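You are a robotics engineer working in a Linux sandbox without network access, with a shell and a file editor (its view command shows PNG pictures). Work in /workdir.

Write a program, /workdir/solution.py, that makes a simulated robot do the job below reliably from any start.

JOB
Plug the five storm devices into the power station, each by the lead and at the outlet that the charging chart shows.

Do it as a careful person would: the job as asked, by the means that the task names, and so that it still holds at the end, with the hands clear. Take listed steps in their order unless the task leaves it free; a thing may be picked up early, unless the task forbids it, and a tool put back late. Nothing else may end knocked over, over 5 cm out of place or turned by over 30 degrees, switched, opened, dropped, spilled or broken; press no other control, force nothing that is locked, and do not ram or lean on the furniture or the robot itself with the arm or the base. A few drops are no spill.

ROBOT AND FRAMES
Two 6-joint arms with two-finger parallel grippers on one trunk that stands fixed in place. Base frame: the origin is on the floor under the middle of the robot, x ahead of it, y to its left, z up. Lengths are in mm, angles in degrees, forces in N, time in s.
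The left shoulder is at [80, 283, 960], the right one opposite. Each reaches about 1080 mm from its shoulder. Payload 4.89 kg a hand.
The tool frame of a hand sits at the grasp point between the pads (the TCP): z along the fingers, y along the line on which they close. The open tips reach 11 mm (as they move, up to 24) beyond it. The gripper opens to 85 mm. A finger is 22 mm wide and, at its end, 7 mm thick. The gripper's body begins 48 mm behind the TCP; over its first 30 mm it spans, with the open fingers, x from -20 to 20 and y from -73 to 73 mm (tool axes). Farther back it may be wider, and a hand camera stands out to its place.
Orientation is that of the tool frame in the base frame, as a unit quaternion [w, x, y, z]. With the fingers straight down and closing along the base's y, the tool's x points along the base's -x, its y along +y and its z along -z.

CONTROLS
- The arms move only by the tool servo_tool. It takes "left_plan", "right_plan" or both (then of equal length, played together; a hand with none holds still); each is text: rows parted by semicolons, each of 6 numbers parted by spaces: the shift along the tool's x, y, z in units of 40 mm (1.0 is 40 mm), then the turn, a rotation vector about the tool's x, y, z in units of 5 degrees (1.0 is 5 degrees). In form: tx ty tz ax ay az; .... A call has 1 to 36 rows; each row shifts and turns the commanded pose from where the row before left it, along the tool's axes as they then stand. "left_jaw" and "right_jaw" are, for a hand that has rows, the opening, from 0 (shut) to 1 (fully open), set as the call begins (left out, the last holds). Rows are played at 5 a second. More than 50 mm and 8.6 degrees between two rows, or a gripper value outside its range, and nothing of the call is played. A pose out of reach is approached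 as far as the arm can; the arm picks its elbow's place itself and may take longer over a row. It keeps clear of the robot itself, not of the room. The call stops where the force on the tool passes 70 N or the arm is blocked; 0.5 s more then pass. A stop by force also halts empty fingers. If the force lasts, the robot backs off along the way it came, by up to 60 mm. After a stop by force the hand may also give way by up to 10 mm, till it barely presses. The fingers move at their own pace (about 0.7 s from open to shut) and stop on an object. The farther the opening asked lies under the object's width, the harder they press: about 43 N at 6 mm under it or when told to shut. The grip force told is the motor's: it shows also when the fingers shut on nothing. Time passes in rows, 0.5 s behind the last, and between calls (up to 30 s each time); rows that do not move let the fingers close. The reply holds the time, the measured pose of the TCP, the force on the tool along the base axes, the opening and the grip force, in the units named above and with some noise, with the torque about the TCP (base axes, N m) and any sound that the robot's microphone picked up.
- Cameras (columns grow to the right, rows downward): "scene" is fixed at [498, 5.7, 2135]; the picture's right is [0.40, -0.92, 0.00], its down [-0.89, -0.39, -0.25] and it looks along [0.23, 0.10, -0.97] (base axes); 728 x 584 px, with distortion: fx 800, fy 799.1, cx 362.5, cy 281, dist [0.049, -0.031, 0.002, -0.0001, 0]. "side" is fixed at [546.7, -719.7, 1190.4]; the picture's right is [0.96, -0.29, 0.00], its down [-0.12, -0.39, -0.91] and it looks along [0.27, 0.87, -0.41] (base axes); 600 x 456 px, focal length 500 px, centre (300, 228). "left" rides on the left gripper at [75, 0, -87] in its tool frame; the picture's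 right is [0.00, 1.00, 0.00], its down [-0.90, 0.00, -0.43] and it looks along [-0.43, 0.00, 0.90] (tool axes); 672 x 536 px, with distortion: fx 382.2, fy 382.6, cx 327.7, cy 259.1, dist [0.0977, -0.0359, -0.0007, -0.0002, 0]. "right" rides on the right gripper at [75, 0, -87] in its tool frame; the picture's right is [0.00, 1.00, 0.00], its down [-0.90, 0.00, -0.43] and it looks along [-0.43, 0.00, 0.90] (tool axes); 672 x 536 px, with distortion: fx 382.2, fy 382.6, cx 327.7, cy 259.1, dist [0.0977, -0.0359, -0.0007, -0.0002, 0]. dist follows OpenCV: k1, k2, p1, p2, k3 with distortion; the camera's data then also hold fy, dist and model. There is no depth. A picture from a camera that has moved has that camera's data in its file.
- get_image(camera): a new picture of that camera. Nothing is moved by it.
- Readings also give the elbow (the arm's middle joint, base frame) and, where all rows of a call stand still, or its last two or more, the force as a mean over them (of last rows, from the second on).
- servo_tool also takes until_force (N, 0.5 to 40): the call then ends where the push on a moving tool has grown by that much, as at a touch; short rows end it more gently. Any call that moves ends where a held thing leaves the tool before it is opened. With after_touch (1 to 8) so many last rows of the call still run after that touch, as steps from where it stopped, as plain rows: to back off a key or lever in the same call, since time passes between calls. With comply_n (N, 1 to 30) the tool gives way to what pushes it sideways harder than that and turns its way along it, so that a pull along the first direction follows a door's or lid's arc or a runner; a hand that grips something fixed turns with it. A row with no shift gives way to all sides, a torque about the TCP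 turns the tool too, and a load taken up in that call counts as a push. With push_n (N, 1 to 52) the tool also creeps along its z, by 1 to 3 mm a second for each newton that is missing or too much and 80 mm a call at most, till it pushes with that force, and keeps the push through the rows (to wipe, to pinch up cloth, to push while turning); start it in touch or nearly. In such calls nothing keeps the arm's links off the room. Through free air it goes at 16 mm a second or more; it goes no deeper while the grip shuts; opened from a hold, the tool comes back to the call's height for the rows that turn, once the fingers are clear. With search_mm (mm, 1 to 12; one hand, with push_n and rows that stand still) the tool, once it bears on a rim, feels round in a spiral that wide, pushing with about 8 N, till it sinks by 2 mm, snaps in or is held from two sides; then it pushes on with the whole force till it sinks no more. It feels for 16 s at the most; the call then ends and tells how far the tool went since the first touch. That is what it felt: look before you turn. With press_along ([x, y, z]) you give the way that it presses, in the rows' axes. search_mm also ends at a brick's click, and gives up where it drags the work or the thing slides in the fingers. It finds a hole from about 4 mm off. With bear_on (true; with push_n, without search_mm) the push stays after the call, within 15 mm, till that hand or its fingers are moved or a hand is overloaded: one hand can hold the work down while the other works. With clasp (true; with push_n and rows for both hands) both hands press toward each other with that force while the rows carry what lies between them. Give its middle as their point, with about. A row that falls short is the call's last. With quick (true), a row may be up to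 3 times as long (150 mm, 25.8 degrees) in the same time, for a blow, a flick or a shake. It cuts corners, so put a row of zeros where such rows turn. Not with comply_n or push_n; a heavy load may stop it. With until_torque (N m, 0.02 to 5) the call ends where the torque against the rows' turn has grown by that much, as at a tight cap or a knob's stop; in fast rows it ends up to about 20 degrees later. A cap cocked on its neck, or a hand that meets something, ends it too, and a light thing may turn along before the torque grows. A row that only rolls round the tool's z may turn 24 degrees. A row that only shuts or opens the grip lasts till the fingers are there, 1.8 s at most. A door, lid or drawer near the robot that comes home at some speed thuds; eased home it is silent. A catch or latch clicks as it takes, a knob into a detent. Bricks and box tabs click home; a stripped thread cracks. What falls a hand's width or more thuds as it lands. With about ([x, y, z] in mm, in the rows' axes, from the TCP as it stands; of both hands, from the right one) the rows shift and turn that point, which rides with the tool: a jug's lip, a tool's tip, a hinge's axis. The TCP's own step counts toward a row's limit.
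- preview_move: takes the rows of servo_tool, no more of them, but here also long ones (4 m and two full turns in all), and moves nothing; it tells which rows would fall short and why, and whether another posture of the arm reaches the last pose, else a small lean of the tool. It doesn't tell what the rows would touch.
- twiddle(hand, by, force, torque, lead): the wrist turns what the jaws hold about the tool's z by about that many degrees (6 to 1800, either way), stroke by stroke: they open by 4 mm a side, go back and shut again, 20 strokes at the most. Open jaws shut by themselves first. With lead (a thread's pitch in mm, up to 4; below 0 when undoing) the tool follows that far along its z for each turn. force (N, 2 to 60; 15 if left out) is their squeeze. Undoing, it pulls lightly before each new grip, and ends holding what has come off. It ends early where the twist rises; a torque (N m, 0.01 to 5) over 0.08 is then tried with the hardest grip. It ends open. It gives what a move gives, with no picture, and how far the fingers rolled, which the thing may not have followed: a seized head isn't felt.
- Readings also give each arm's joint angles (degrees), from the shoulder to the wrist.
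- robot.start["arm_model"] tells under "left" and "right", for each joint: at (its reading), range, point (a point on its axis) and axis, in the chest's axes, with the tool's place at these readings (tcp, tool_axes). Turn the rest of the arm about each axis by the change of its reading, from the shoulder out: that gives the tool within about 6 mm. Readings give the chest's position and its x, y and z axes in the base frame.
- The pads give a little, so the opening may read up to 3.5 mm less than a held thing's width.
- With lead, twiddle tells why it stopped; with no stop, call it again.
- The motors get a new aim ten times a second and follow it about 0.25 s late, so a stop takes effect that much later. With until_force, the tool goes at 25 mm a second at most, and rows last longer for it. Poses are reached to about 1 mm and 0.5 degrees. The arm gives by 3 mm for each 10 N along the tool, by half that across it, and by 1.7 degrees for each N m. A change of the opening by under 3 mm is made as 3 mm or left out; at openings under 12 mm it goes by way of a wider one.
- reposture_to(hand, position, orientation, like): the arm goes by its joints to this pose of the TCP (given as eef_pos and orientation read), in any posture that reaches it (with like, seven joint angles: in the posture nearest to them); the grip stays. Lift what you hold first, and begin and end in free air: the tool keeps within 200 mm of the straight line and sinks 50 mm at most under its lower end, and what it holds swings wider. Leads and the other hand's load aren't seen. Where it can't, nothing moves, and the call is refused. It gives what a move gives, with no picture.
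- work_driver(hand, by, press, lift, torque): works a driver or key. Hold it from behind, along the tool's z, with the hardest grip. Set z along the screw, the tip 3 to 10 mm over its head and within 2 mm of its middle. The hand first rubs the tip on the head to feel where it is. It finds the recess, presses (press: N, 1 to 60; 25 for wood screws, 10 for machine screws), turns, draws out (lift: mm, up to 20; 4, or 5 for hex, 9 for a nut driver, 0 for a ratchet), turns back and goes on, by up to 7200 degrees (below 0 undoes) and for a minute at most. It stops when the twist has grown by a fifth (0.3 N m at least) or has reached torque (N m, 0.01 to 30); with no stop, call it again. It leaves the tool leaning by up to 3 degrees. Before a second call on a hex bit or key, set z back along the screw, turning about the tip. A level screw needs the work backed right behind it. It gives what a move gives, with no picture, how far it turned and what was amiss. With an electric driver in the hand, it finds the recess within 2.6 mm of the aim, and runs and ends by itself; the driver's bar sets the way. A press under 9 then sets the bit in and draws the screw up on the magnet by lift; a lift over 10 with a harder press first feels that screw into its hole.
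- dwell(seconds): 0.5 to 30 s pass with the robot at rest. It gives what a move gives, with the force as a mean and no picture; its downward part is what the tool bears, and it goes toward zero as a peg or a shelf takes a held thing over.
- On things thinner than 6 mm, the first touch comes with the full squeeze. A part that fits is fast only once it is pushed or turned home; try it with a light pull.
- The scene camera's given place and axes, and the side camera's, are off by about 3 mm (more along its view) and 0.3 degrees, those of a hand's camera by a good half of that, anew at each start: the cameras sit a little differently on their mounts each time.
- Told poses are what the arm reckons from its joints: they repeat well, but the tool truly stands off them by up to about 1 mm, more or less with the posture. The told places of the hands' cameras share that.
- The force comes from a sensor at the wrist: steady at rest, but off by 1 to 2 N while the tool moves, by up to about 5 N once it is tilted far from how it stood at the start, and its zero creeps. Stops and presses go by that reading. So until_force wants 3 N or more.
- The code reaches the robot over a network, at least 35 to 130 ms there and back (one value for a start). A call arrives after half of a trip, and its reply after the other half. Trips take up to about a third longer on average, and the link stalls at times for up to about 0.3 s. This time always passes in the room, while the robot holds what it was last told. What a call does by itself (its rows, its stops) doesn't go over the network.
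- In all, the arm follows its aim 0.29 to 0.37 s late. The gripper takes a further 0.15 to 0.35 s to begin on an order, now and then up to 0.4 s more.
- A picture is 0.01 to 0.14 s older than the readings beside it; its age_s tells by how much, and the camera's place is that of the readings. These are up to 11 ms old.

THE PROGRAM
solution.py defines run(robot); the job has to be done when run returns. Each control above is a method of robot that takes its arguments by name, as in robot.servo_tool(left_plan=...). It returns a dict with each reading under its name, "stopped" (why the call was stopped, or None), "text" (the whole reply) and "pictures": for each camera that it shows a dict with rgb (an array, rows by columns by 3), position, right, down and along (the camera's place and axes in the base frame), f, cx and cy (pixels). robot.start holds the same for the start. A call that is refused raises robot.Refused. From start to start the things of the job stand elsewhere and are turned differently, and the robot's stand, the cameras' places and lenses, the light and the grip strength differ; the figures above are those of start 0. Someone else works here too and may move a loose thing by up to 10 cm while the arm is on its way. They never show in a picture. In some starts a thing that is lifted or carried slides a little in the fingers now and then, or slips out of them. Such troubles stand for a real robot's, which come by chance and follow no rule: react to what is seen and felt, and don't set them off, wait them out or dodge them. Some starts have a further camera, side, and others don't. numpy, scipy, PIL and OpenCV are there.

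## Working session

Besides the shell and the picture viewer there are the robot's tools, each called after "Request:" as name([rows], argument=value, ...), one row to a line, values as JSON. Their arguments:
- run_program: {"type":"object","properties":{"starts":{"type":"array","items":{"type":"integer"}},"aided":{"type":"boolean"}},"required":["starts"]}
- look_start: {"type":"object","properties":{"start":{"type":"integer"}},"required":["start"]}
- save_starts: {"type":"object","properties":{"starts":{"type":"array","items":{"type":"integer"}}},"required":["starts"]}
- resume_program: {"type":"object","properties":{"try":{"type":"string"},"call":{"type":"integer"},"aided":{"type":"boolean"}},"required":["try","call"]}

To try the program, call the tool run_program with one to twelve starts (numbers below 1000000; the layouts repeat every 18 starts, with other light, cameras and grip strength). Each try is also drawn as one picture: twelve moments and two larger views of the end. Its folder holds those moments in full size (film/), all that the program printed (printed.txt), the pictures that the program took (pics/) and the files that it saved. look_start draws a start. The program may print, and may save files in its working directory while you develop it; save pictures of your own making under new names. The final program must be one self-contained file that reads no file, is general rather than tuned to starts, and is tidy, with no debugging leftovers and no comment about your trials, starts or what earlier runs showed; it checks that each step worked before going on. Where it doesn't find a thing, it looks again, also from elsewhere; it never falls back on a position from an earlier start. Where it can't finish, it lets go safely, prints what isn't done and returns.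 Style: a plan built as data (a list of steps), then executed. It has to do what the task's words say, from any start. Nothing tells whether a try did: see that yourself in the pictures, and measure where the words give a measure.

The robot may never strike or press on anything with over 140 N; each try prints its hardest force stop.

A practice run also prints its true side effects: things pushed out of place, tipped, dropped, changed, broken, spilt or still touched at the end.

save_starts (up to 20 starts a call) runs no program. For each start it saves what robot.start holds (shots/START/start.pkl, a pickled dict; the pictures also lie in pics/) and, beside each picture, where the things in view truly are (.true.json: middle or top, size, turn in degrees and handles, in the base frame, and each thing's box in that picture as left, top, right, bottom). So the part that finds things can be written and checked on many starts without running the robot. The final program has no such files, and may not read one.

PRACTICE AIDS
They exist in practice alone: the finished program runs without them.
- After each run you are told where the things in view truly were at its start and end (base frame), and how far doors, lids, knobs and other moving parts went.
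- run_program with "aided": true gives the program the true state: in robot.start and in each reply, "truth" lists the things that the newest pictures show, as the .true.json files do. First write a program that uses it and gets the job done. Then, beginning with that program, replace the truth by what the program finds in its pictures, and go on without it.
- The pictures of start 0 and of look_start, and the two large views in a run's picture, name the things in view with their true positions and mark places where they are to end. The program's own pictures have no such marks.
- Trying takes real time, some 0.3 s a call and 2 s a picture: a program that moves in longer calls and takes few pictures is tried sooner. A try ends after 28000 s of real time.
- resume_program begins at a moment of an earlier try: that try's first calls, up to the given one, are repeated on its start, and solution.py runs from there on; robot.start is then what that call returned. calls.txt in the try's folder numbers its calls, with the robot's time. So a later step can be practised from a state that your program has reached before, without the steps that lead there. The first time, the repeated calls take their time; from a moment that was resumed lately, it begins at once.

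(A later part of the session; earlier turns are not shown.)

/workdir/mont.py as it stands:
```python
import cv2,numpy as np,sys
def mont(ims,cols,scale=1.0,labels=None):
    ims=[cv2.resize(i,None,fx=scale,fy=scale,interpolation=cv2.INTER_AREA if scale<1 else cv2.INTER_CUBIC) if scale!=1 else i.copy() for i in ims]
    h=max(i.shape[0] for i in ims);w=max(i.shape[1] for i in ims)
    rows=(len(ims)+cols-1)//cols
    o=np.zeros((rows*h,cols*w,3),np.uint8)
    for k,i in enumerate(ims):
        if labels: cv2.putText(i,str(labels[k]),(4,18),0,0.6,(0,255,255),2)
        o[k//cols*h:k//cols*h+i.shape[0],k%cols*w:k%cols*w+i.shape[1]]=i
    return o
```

View /workdir/v/scene0.png

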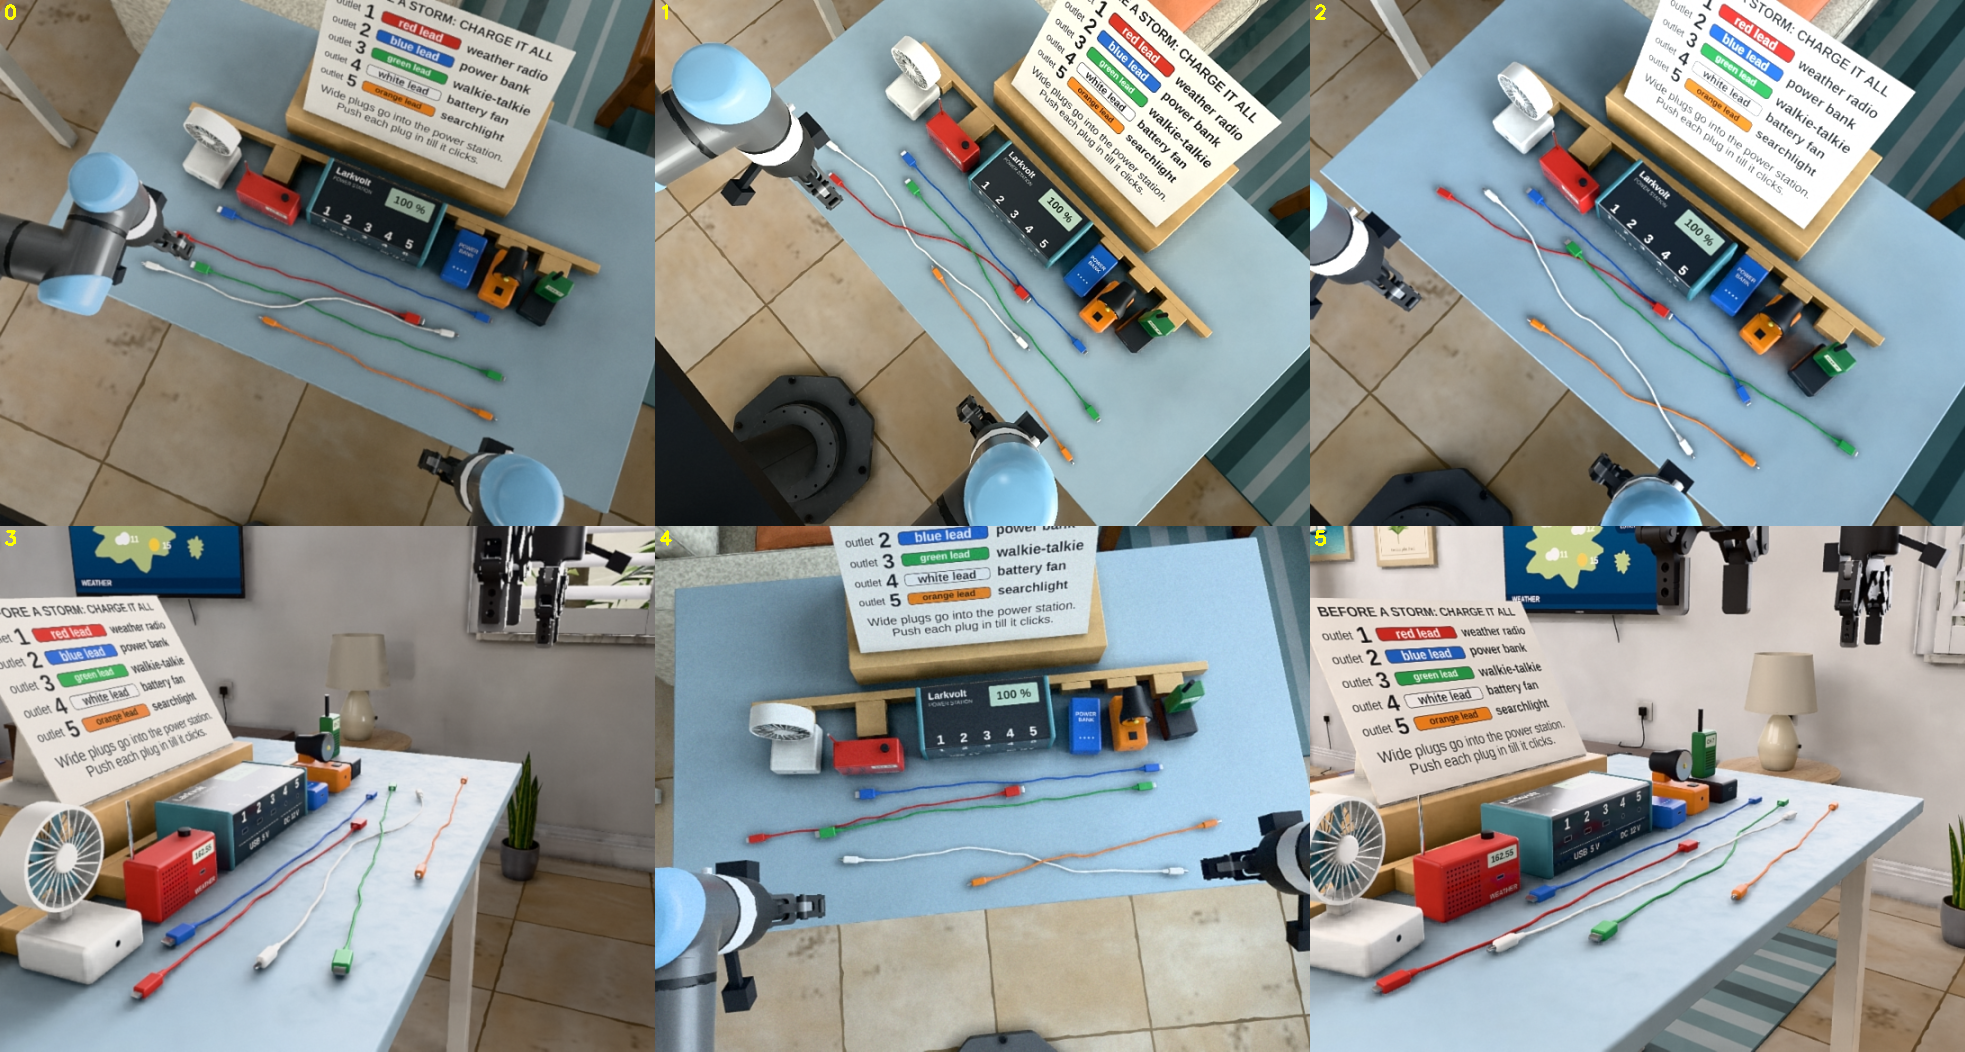

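View /workdir/v/scene1.png

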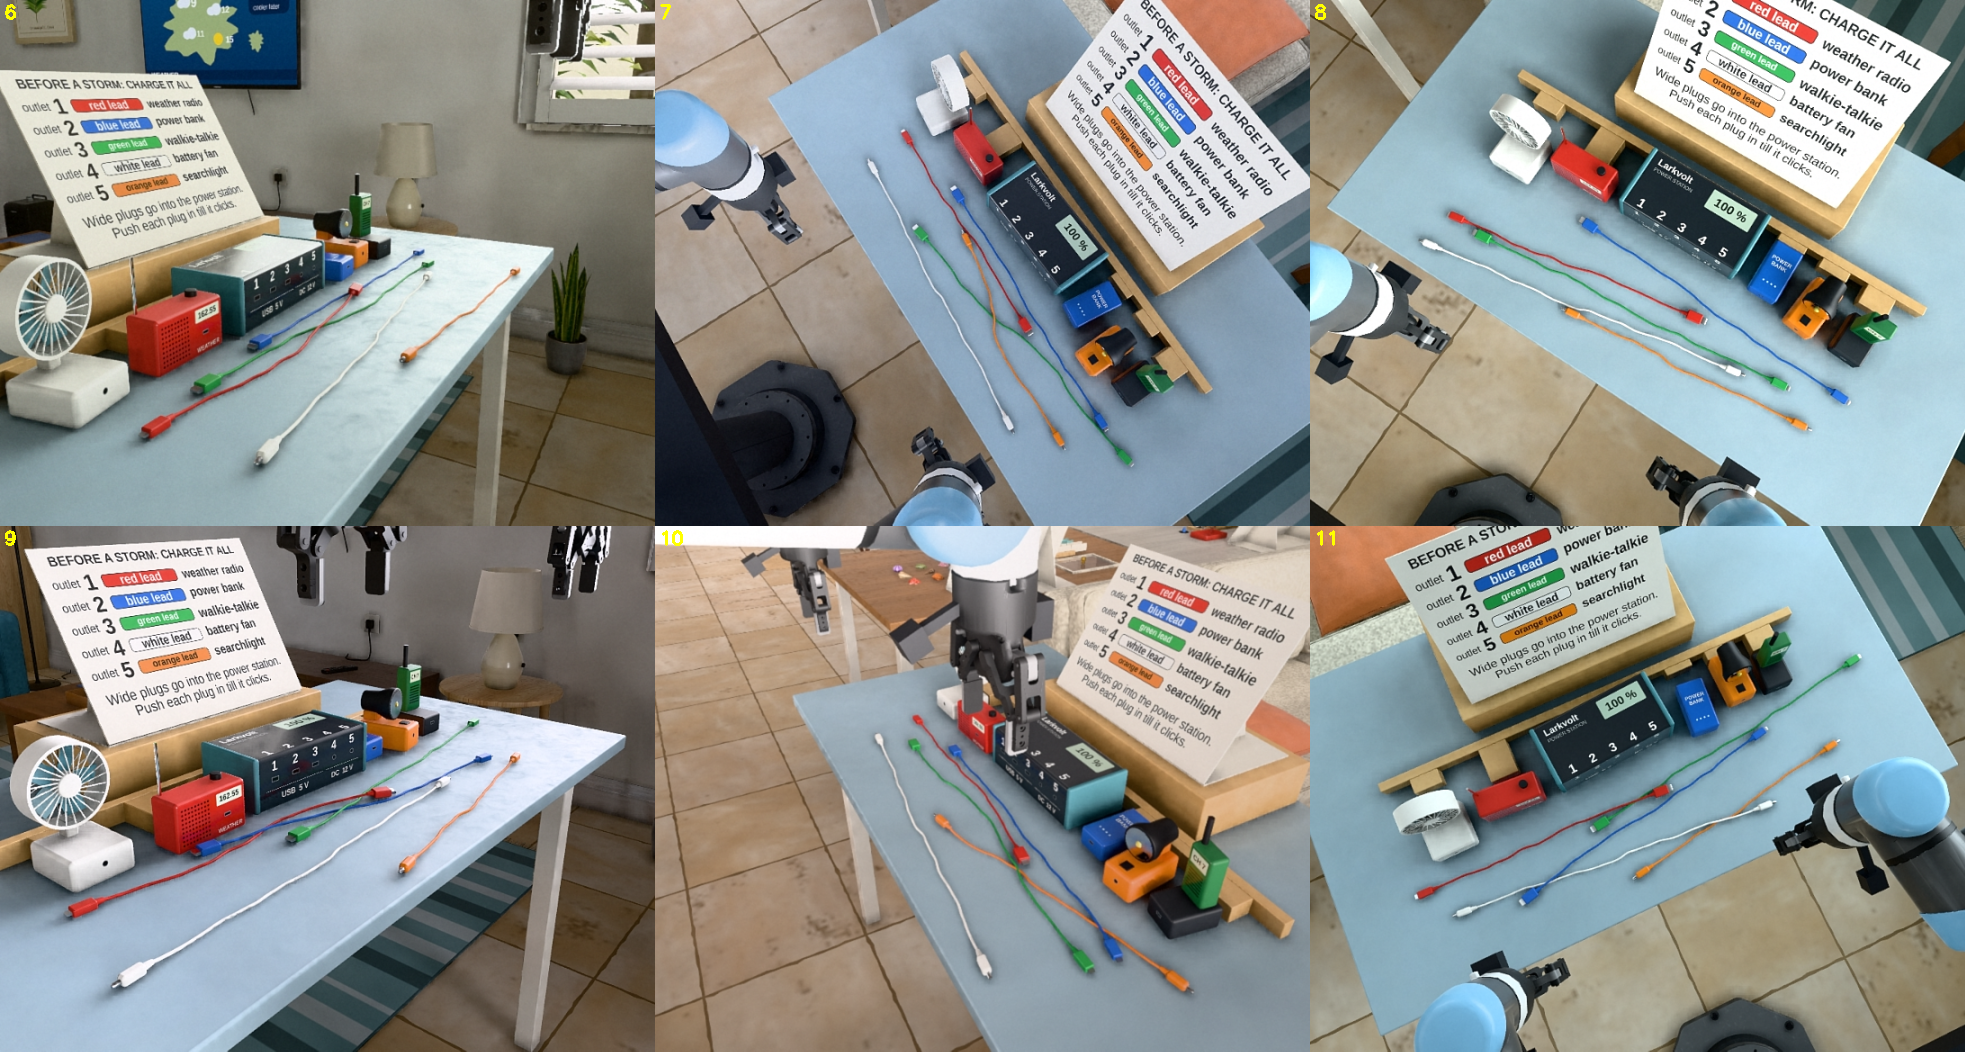

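View /workdir/v/scene2.png

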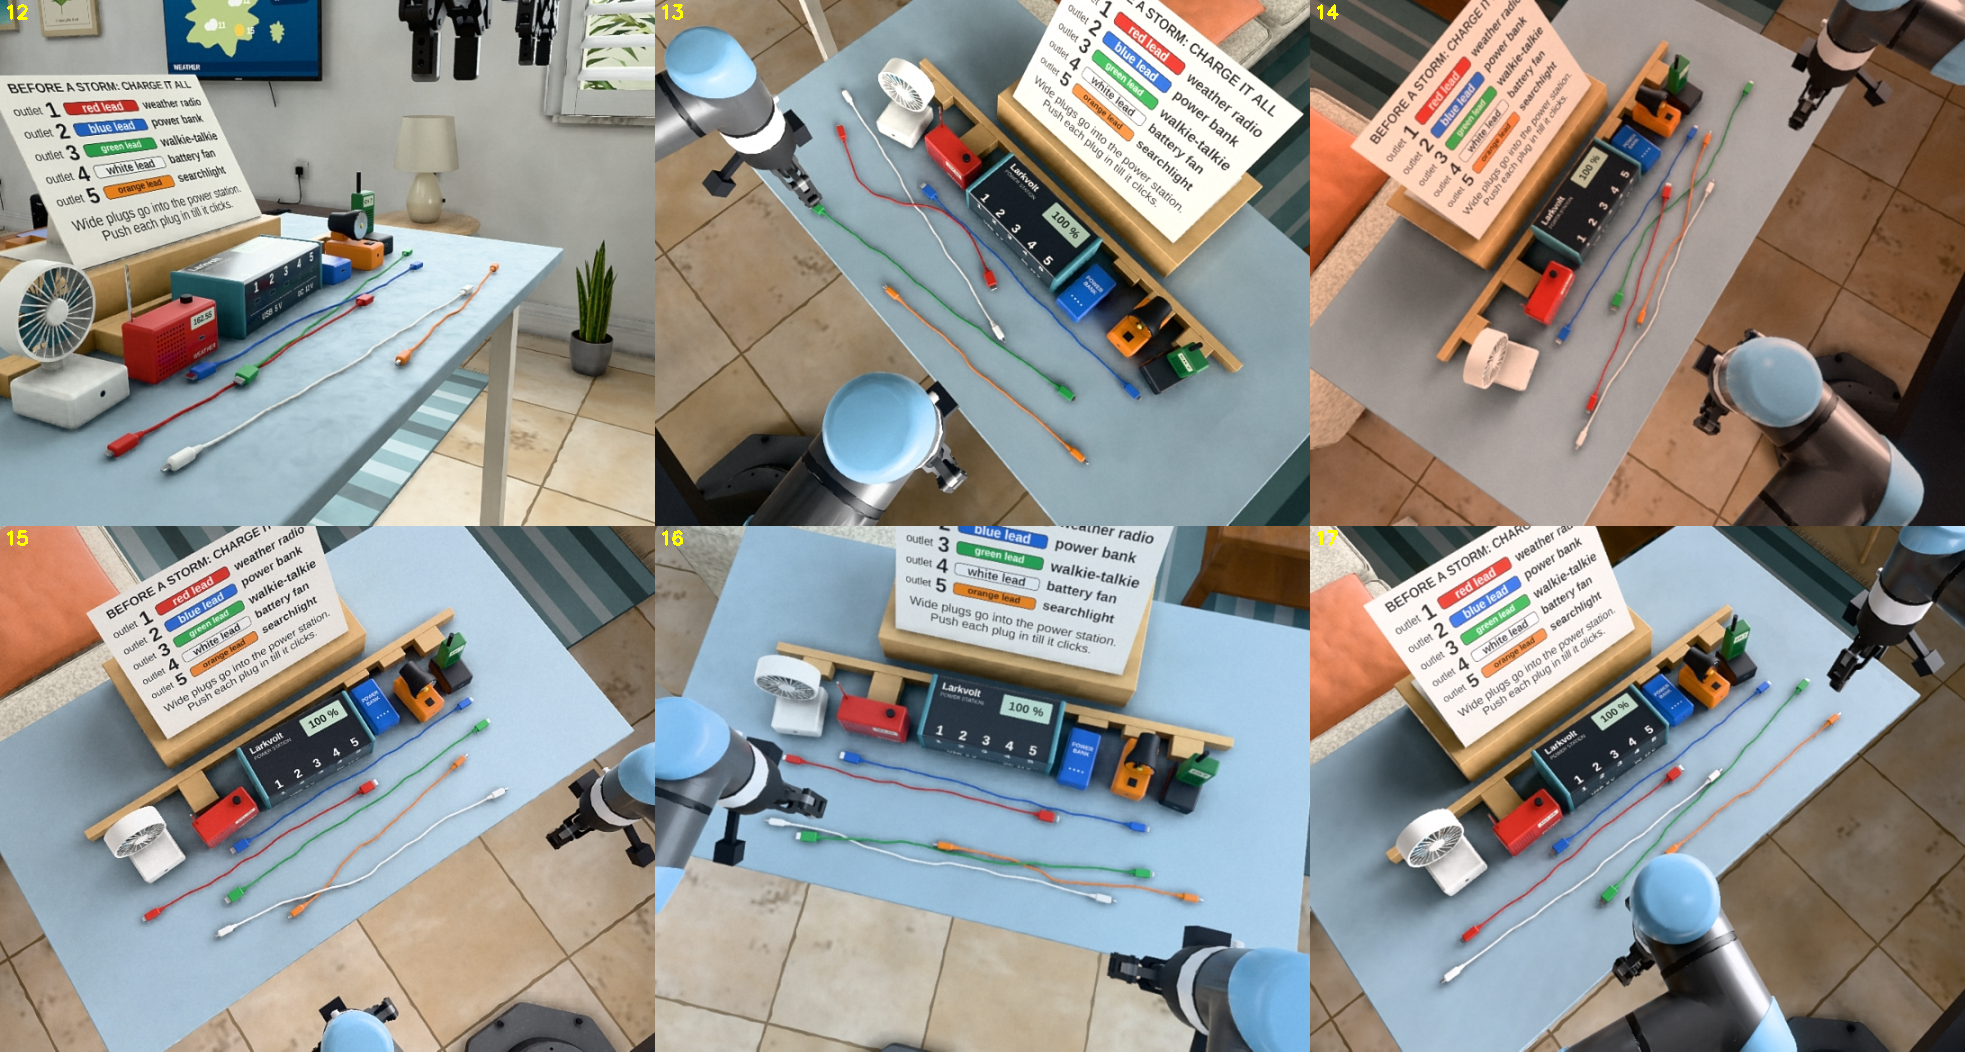

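```bash
cd /workdir; python -c "
import json,pickle,glob
for s in range(18):
    d=pickle.load(open(f'shots/{s}/start.pkl','rb'))
    T={}
    for f in glob.glob(f'shots/{s}/pics/*.true.json'):
        for t in json.load(open(f))['things']:
            T[(t['name'],tuple(t['centre']))]=t
    print('==',s,list(d['pictures']),d['left_eef_pos'],d['left_orientation'],d['right_eef_pos'],d['right_orientation'],d['chest position'], d['pictures']['left']['f'],d['pictures']['left']['rgb'].shape)
    print('   '+'; '.join(f\"{k[0].replace(' plug','')} {[int(x) for x in k[1]]} {t.get('yaw')}\" for k,t in sorted(T.items()) if 'lead' not in k[0]))
"
```

```text
== 0 ['scene', 'right', 'left', 'side'] [669.3, 371.4, 1023.7] [0.0, 0.0, 1.0, 0.0] [525.3, -195.9, 1110.8] [0.001, 0.001, 1.0, 0.0] [0.1, 0.0, 960.1] 382.2 (536, 672, 3)
   blue narrow [828, -187, 745] -180.0; blue wide [825, 355, 745] 0.0; green narrow [731, -246, 745] -177.0; green wide [701, 355, 745] 3.0; orange round [656, -256, 746] 180.0; orange round [656, 188, 746] 0.0; red narrow [745, 417, 745] 3.0; red wide [772, -64, 745] -176.0; weather radio [878, 286, 810] -94.0; white round [666, 446, 746] 6.0; white round [771, -136, 746] -169.0
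== 1 ['scene', 'right', 'left', 'side'] [626.4, 183.2, 1100.0] [0.0, 0.001, 1.0, 0.0] [579.2, -279.5, 1109.5] [0.0, 0.0, 1.0, 0.0] [-0.1, -0.1, 960.0] 382.2 (536, 672, 3)
   blue narrow [795, -301, 745] 179.0; blue wide [802, 241, 745] -1.0; green narrow [721, -412, 745] 176.0; green wide [766, 186, 745] -4.0; orange round [628, -433, 746] 173.0; orange round [678, 7, 746] -7.0; red narrow [654, 313, 745] 4.0; red wide [782, -142, 745] -179.0; weather radio [895, 195, 810] -90.0; white round [698, 380, 746] 10.0; white round [712, -217, 746] -179.0
== 2 ['scene', 'right', 'left', 'side'] [534.7, 168.8, 1043.6] [0.0, 0.0, 1.0, 0.001] [543.1, -283.5, 1092.1] [0.0, 0.002, 1.0, 0.001] [0.0, -0.3, 960.1] 382.2 (536, 672, 3)
   blue narrow [772, -326, 746] 159.0; blue wide [813, 212, 745] -2.0; green narrow [815, -515, 745] -175.0; green wide [780, 81, 748] -7.0; orange round [628, 37, 746] 8.0; orange round [690, -399, 746] -179.0; red narrow [704, 351, 745] 10.0; red wide [795, -119, 747] -175.0; weather radio [876, 173, 810] -97.0; white round [637, -305, 746] 166.0; white round [759, 279, 746] -1.0
== 3 ['scene', 'right', 'left', 'side'] [530.1, 181.8, 1081.4] [-0.001, 0.0, 1.0, 0.0] [521.1, -206.5, 1035.6] [0.0, 0.001, 1.0, 0.0] [-0.0, 0.1, 960.0] 382.2 (536, 672, 3)
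   blue narrow [801, -270, 745] 180.0; blue wide [833, 270, 745] -10.0; green narrow [782, -334, 745] -168.0; green wide [652, 253, 745] 12.0; orange round [635, 15, 746] 4.0; orange round [666, -428, 746] -176.0; red narrow [807, 358, 745] -1.0; red wide [772, -122, 745] 178.0; white round [723, -311, 746] -158.0; white round [725, 276, 746] -2.0
== 4 ['scene', 'right', 'left', 'side'] [606.9, 271.9, 1110.0] [0.0, 0.0, 1.0, 0.0] [606.0, -327.1, 1080.1] [0.001, 0.0, 1.0, 0.0] [0.0, 0.1, 960.0] 382.2 (536, 672, 3)
   blue narrow [813, -327, 745] 180.0; blue wide [814, 214, 745] 0.0; green narrow [778, -309, 745] -178.0; green wide [749, 291, 747] 5.0; orange round [631, 19, 746] 8.0; orange round [696, -419, 746] -171.0; red narrow [751, 420, 745] 5.0; red wide [793, -59, 745] -175.0; searchlight [900, -292, 794] -92.0; white round [616, -341, 746] 175.0; white round [694, 251, 746] -7.0
== 5 ['scene', 'right', 'left', 'side'] [542.9, 253.1, 1086.2] [0.0, 0.0, 1.0, 0.0] [587.4, -229.1, 1042.2] [0.0, 0.0, 1.0, 0.0] [0.1, -0.0, 960.0] 382.2 (536, 672, 3)
   blue narrow [816, -406, 745] 179.0; blue wide [828, 135, 745] -1.0; green narrow [769, -422, 745] -174.0; green wide [706, 171, 745] 7.0; orange round [638, -7, 746] 6.0; orange round [687, -448, 746] -174.0; red narrow [799, 364, 745] -2.0; red wide [779, -118, 745] 178.0; searchlight [909, -291, 794] -90.0; white round [724, -348, 746] 175.0; white round [770, 253, 746] -4.0
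== 6 ['scene', 'right', 'left', 'side'] [470.3, 305.0, 1106.6] [0.0, 0.001, 1.0, 0.0] [532.4, -175.4, 1118.0] [0.001, 0.001, 1.0, 0.001] [-0.1, -0.0, 960.2] 382.2 (536, 672, 3)
   blue narrow [810, -326, 745] 179.0; blue wide [823, 215, 745] -1.0; green narrow [763, -253, 745] 175.0; green wide [807, 344, 745] -2.0; orange round [607, -282, 746] 176.0; orange round [637, 161, 746] -4.0; red narrow [792, 440, 745] -1.0; red wide [809, -36, 748] -169.0; white round [670, 426, 746] 6.0; white round [734, -174, 746] -174.0
== 7 ['scene', 'right', 'left', 'side'] [527.6, 189.5, 1049.0] [0.001, 0.001, 1.0, -0.001] [544.8, -281.4, 1072.2] [-0.001, -0.001, 1.0, -0.001] [-0.0, 0.0, 959.7] 382.2 (536, 672, 3)
   blue narrow [795, -393, 745] 178.0; blue wide [812, 148, 745] -2.0; green narrow [794, -472, 745] -170.0; green wide [701, 119, 745] 9.0; orange round [707, -376, 746] 178.0; orange round [775, 56, 746] -7.0; red narrow [791, 322, 745] -2.0; red wide [776, -160, 745] 178.0; searchlight [877, -288, 794] -89.0; white round [642, -298, 746] 175.0; white round [692, 303, 746] -5.0
== 8 ['scene', 'right', 'left', 'side'] [522.6, 203.7, 1031.7] [0.001, 0.0, 1.0, 0.0] [545.2, -234.1, 1096.0] [0.0, 0.0, 1.0, 0.0] [-0.1, -0.0, 960.3] 382.2 (536, 672, 3)
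   battery fan [865, 323, 821] -90.0; blue narrow [792, -406, 745] 177.0; blue wide [817, 135, 745] -3.0; green narrow [754, -307, 745] -174.0; green wide [691, 292, 745] 6.0; orange round [661, 70, 746] 7.0; orange round [713, -371, 746] -173.0; red narrow [696, 355, 745] 9.0; red wide [775, -121, 745] -171.0; white round [626, 367, 746] 10.0; white round [729, -228, 746] -170.0
== 9 ['scene', 'right', 'left', 'side'] [594.0, 237.9, 1090.0] [0.0, -0.001, 1.0, 0.0] [569.9, -232.0, 1049.1] [0.0, 0.0, 1.0, 0.0] [0.3, -0.1, 960.0] 382.2 (536, 672, 3)
   blue narrow [723, -318, 745] 168.0; blue wide [834, 209, 746] -12.0; green narrow [836, -493, 745] -174.0; green wide [771, 105, 745] 0.0; orange round [613, 85, 746] 9.0; orange round [680, -353, 746] -171.0; red narrow [834, 388, 745] -7.0; red wide [769, -80, 746] 151.0; weather radio [878, 182, 810] -90.0; white round [695, 428, 746] 2.0; white round [718, -176, 746] -178.0
== 10 ['scene', 'right', 'left', 'side'] [597.0, 260.3, 1021.2] [0.0, 0.0, 1.0, 0.0] [640.0, -296.7, 1085.1] [0.0, 0.0, 1.0, 0.0] [0.2, -0.0, 960.1] 382.2 (536, 672, 3)
   blue narrow [781, -373, 746] 169.0; blue wide [809, 168, 745] -2.0; green narrow [735, -370, 745] -180.0; green wide [745, 227, 745] -3.0; orange round [692, -26, 746] 10.0; orange round [820, -449, 746] -167.0; red narrow [792, 320, 745] 0.0; red wide [767, -160, 745] 171.0; weather radio [881, 192, 810] -87.0; white round [618, -319, 746] 173.0; white round [689, 281, 746] -7.0
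== 11 ['scene', 'right', 'left', 'side'] [566.0, 251.6, 1048.5] [0.0, 0.0, 1.0, -0.001] [589.0, -211.8, 1053.5] [0.0, 0.001, 1.0, 0.0] [0.2, -0.1, 960.1] 382.2 (536, 672, 3)
   battery fan [871, 333, 821] -89.0; blue narrow [798, -292, 745] -169.0; blue wide [696, 240, 746] 14.0; green narrow [856, -531, 745] -171.0; green wide [764, 63, 745] 9.0; orange round [647, 30, 746] 9.0; orange round [717, -408, 746] -171.0; red narrow [783, 415, 745] 0.0; red wide [774, -67, 747] 177.0; white round [665, -238, 746] 176.0; white round [720, 363, 746] -5.0
== 12 ['scene', 'right', 'left', 'side'] [528.2, 187.9, 1097.4] [0.0, 0.0, 1.0, 0.0] [587.9, -316.9, 1111.6] [0.0, 0.0, 1.0, 0.0] [-0.2, 0.0, 959.9] 382.2 (536, 672, 3)
   blue narrow [781, -333, 745] 175.0; blue wide [819, 205, 745] -4.0; green narrow [834, -408, 745] -173.0; green wide [764, 189, 748] 10.0; orange round [626, 48, 746] 3.0; orange round [653, -395, 746] -175.0; red narrow [775, 365, 745] 0.0; red wide [772, -117, 745] 180.0; white round [650, -245, 746] 176.0; white round [708, 356, 746] -6.0
== 13 ['scene', 'right', 'left', 'side'] [613.0, 219.6, 1019.6] [0.001, 0.0, 1.0, 0.001] [526.1, -193.3, 1094.0] [0.0, 0.0, 1.0, 0.0] [-0.0, 0.0, 960.0] 382.2 (536, 672, 3)
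   battery fan [882, 335, 821] -72.0; blue narrow [834, -361, 745] -178.0; blue wide [815, 181, 745] 2.0; green narrow [743, -285, 745] -169.0; green wide [625, 305, 745] 11.0; orange round [626, 67, 746] 8.0; orange round [684, -373, 746] -172.0; red narrow [766, 408, 745] -23.0; red wide [785, -37, 745] 159.0; white round [726, -124, 746] 170.0; white round [830, 471, 746] -10.0
== 14 ['scene', 'right', 'left', 'side'] [531.9, 177.1, 1088.4] [0.001, 0.0, 1.0, 0.0] [635.1, -305.1, 1042.4] [0.001, 0.001, 1.0, 0.0] [-0.0, -0.0, 959.8] 382.2 (536, 672, 3)
   blue narrow [828, -299, 745] -179.0; blue wide [819, 243, 745] 1.0; green narrow [776, -470, 745] -178.0; green wide [762, 122, 745] 12.0; orange round [699, 127, 746] 13.0; orange round [790, -304, 746] -171.0; red narrow [692, 327, 745] 11.0; red wide [801, -143, 746] -161.0; walkie-talkie [896, -366, 823] -95.0; white round [672, 396, 746] 5.0; white round [724, -203, 746] -175.0
== 15 ['scene', 'right', 'left', 'side'] [487.7, 346.8, 1039.8] [0.0, 0.0, 1.0, 0.0] [545.3, -129.6, 1033.9] [0.001, 0.0, 1.0, 0.001] [0.0, 0.1, 960.0] 382.2 (536, 672, 3)
   blue narrow [870, -211, 745] 180.0; blue wide [872, 330, 745] 0.0; green narrow [812, -212, 745] -179.0; green wide [797, 389, 745] 1.0; orange round [705, 308, 746] 4.0; orange round [774, -129, 746] -171.0; red narrow [853, 539, 745] -2.0; red wide [832, 58, 745] 178.0; white round [678, -153, 746] 173.0; white round [749, 442, 746] -7.0
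== 16 ['scene', 'right', 'left', 'side'] [669.6, 218.7, 1024.4] [0.0, 0.0, 1.0, 0.0] [564.3, -297.9, 1117.7] [0.0, 0.0, 1.0, 0.0] [0.1, 0.1, 959.9] 382.2 (536, 672, 3)
   blue narrow [811, -318, 745] 179.0; blue wide [820, 223, 745] -1.0; green narrow [730, -339, 745] -173.0; green wide [659, 257, 746] 9.0; orange round [698, 13, 746] 4.0; orange round [707, -428, 746] -178.0; red narrow [793, 328, 745] 0.0; red wide [792, -154, 745] 180.0; weather radio [895, 195, 810] -90.0; white round [671, -281, 746] 180.0; white round [672, 321, 746] 5.0
== 17 ['scene', 'right', 'left', 'side'] [533.8, 170.7, 1034.4] [0.0, 0.0, 1.0, 0.0] [647.5, -340.1, 1037.5] [0.001, 0.0, 1.0, 0.0] [-0.1, -0.1, 959.8] 382.2 (536, 672, 3)
   blue narrow [811, -377, 745] 180.0; blue wide [815, 165, 745] 0.0; green narrow [759, -444, 745] -173.0; green wide [684, 153, 745] 7.0; orange round [661, -431, 746] 179.0; orange round [670, 13, 746] -1.0; red narrow [792, 384, 745] -1.0; red wide [785, -98, 745] 179.0; walkie-talkie [887, -368, 823] -101.0; white round [729, -155, 746] -178.0; white round [756, 448, 746] -3.0
```

Request:
look_start(start=9)

```text
t: 0.0
left_eef_pos: [594.0, 237.9, 1090.0]
left_orientation: [0.0, -0.001, 1.0, 0.0]
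left_wrist_force: [0.0, 0.0, 0.0]
left_torque: [0.0, 0.0, 0.0]
left_opening: 85.1
left_grasp_force: 0.0
left_joint angles: [5.1, 8.0, 0.0, 89.2, 97.1, 90.0, 5.2]
left_elbow: [118.0, 408.0, 1381.1]
right_eef_pos: [569.9, -232.0, 1049.1]
right_orientation: [0.0, 0.0, 1.0, 0.0]
right_wrist_force: [0.0, 0.0, 0.0]
right_torque: [0.0, 0.0, 0.0]
right_opening: 85.1
right_grasp_force: 0.0
right_joint angles: [6.0, 6.1, 0.0, 97.4, 103.5, 90.0, 5.9]
right_elbow: [104.1, -408.0, 1383.0]
chest position: [0.3, -0.1, 960.0]
chest axes: [[1.0, -0.0002, 0.0], [0.0002, 1.0, 0.0], [0.0, 0.0, 1.0]]
pictures: runs/002_start9/pics/000_scene.png, runs/002_start9/pics/000_right.png, runs/002_start9/pics/000_left.png, runs/002_start9/pics/000_side.png
```

```bash
cd /workdir; python -c "
from mont import *
for g in range(3):
    ims=[cv2.imread(f'shots/{s}/pics/000_{c}.png') for s in range(g*6,g*6+6) for c in ('right','left')]
    cv2.imwrite(f'v/hand{g}.png',mont(ims,4,0.74,[s for s in range(g*6,g*6+6) for c in 'ab']))
im=cv2.imread('shots/9/pics/000_scene.png'); cv2.imwrite('v/a.png',cv2.resize(im[180:480,0:600],None,fx=3,fy=3,interpolation=cv2.INTER_CUBIC))
"
```

```text
(no output)
```

View /workdir/v/hand0.png

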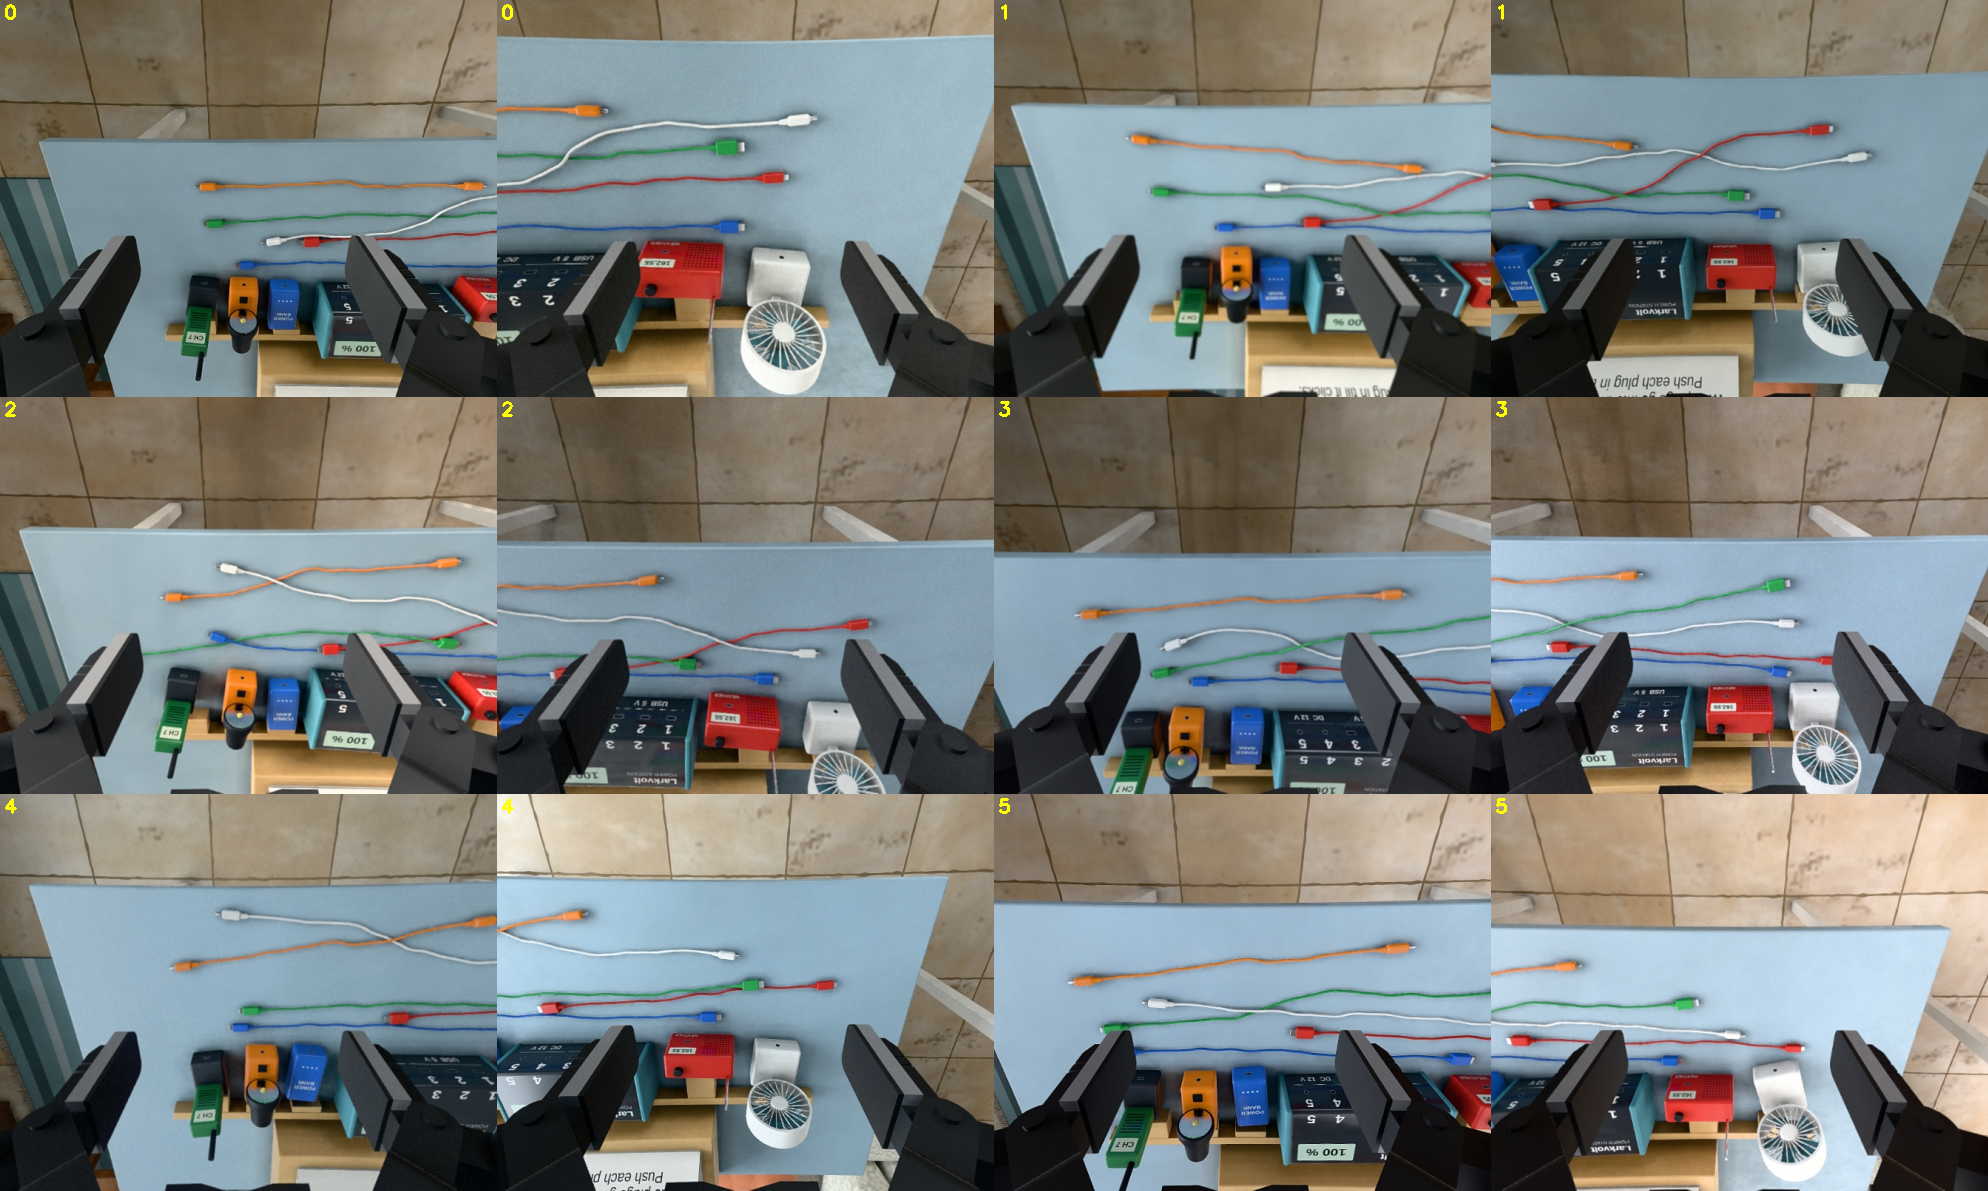

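View /workdir/v/a.png

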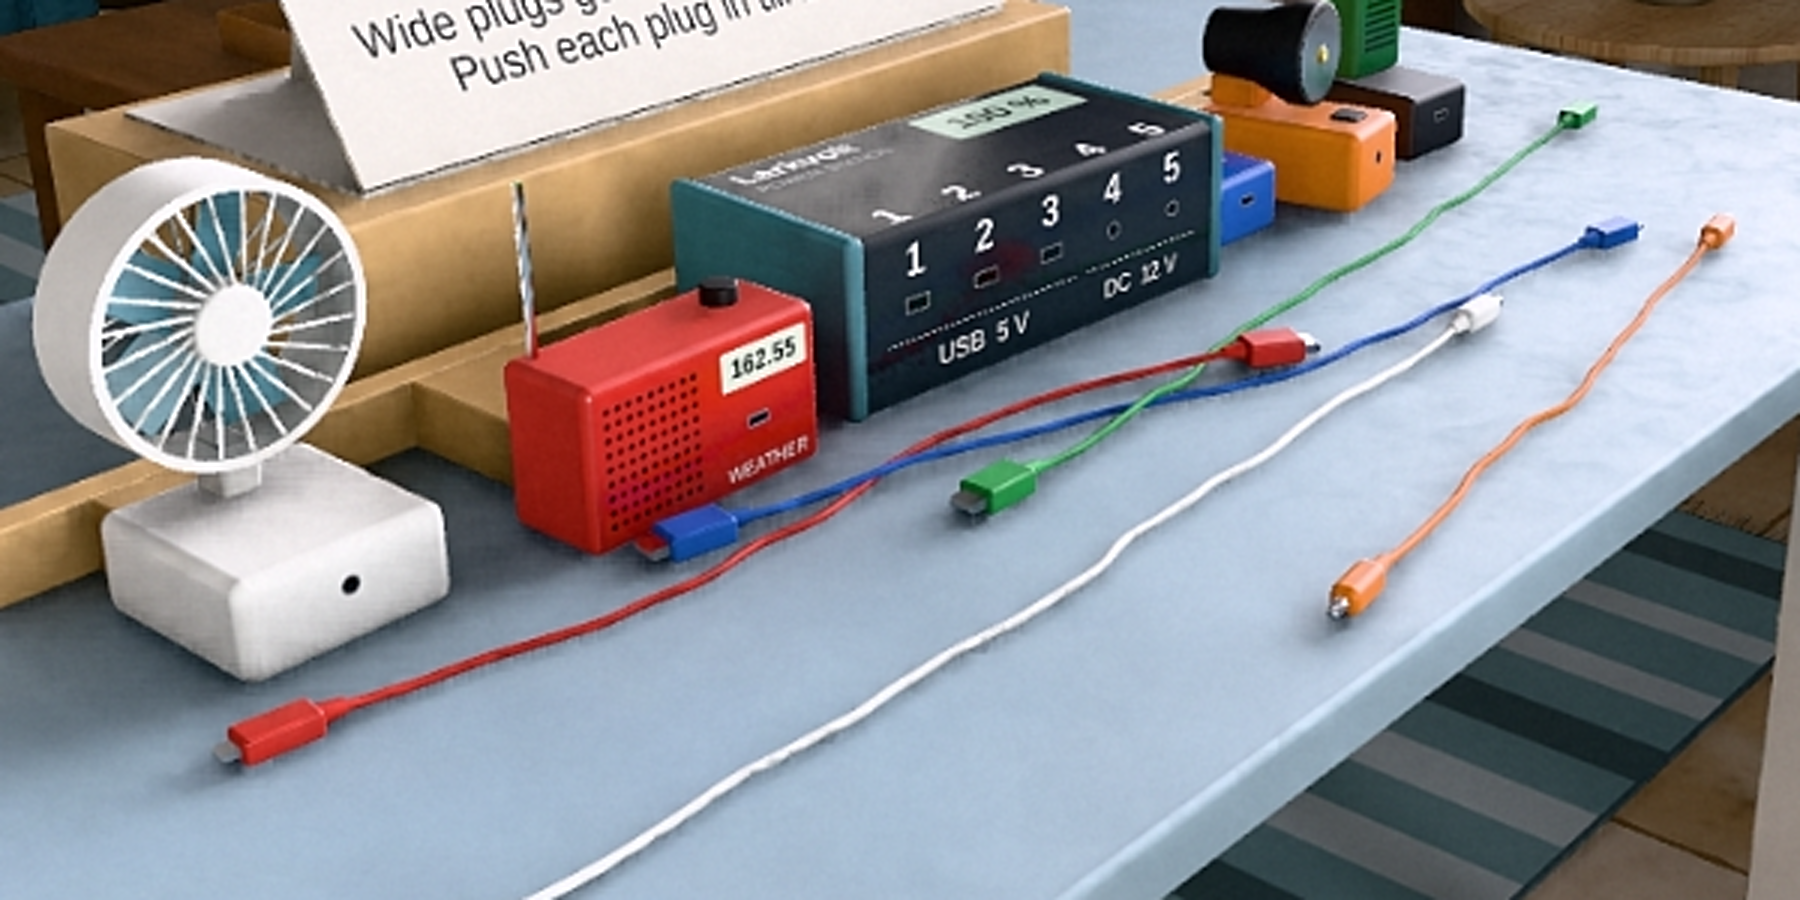

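```bash
cd /workdir; cat > base.py <<'E'
import numpy as np, cv2, pickle, time
from scipy.spatial.transform import Rotation as Rot
def pose_of(r,h):
    w,x,y,z=r[h+'_orientation']
    return np.array(r[h+'_eef_pos'],float),Rot.from_quat([x,y,z,w]).as_matrix()
def aim(yaw,tilt):
    return (Rot.from_euler('z',yaw,degrees=True)*Rot.from_euler('y',-tilt,degrees=True)).as_matrix()@np.diag([-1.,1,-1])
def rows_to(p0,R0,p1,R1,step=45,turn=8,n=None):
    rv=Rot.from_matrix(R0.T@R1).as_rotvec()
    if n is None: n=max(1,int(np.ceil(max(np.linalg.norm(p1-p0)/step,np.degrees(np.linalg.norm(rv))/turn))))
    out=[]
    for i in range(n):
        Ri=R0@Rot.from_rotvec(rv*i/n).as_matrix()
        out.append(np.r_[Ri.T@(p1-p0)/n/40,np.degrees(rv)/n/5])
    return out
def txt(rows): return '; '.join(' '.join(f'{v:.5f}' for v in r) for r in rows)
class B:
    def __init__(s,robot): s.robot=robot; s.r=robot.start; s.n=0
    def go(s,h,p,R,jaw=None,step=45,turn=8,still=0,**kw):
        p0,R0=pose_of(s.r,h)
        rows=rows_to(p0,R0,np.array(p,float),R,step,turn)+[np.zeros(6)]*still
        while rows:
            a={h+'_plan':txt(rows[:36])}
            if jaw is not None: a[h+'_jaw']=jaw
            t=time.time()
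            s.r=s.robot.servo_tool(**a,**kw); rows=rows[36:]
            q,Q=pose_of(s.r,h)
            print('go',h,np.round(p,1),'err',np.round(q-p,2),np.round(Rot.from_matrix(Q@R.T).as_rotvec(degrees=True),2),'t',s.r['t'],'F',s.r[h+'_wrist_force'],'open',s.r[h+'_opening'],s.r['stopped'],list(s.r.get('pictures',{})),round(time.time()-t,1))
            if s.r['stopped']: break
        return s.r
    def pic(s,c,name=None):
        r=s.robot.get_image(camera=c)
        p=r['pictures'][c]
        s.n+=1
        pickle.dump(dict(pic=p,read={k:v for k,v in s.r.items() if k!='pictures'},truth=r.get('truth')),open(f'p{s.n:03d}_{name or c}.pkl','wb'))
        return r
E
cat base.py > solution.py; cat >> solution.py <<'E'
def run(robot):
    b=B(robot)
    print(robot.start.get('truth'))
    r=b.go('left',[700,250,950],aim(0,20))
    print(r['text'])
    r=b.pic('left'); print(r['text']); print([k for k in r]); print(r.get('truth'))
    b.go('left',[790,380,810],aim(0,20)); b.pic('left')
    b.go('left',[790,260,810],aim(0,20)); b.pic('left')
    b.go('left',[790,140,810],aim(0,20)); b.pic('left'); b.pic('scene'); b.pic('side')
    b.go('left',[790,60,810],aim(0,20),jaw=0.2); b.pic('left')
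    b.go('left',[650,300,1000],aim(0,20),jaw=1)
    b.go('right',[700,-200,950],aim(0,20)); b.pic('right')
    b.go('right',[790,0,810],aim(0,20)); b.pic('right')
    b.go('right',[790,-150,810],aim(0,20)); b.pic('right')
    b.go('right',[790,-250,810],aim(0,20)); b.pic('right'); b.pic('side')
E
```

```text
(no output)
```

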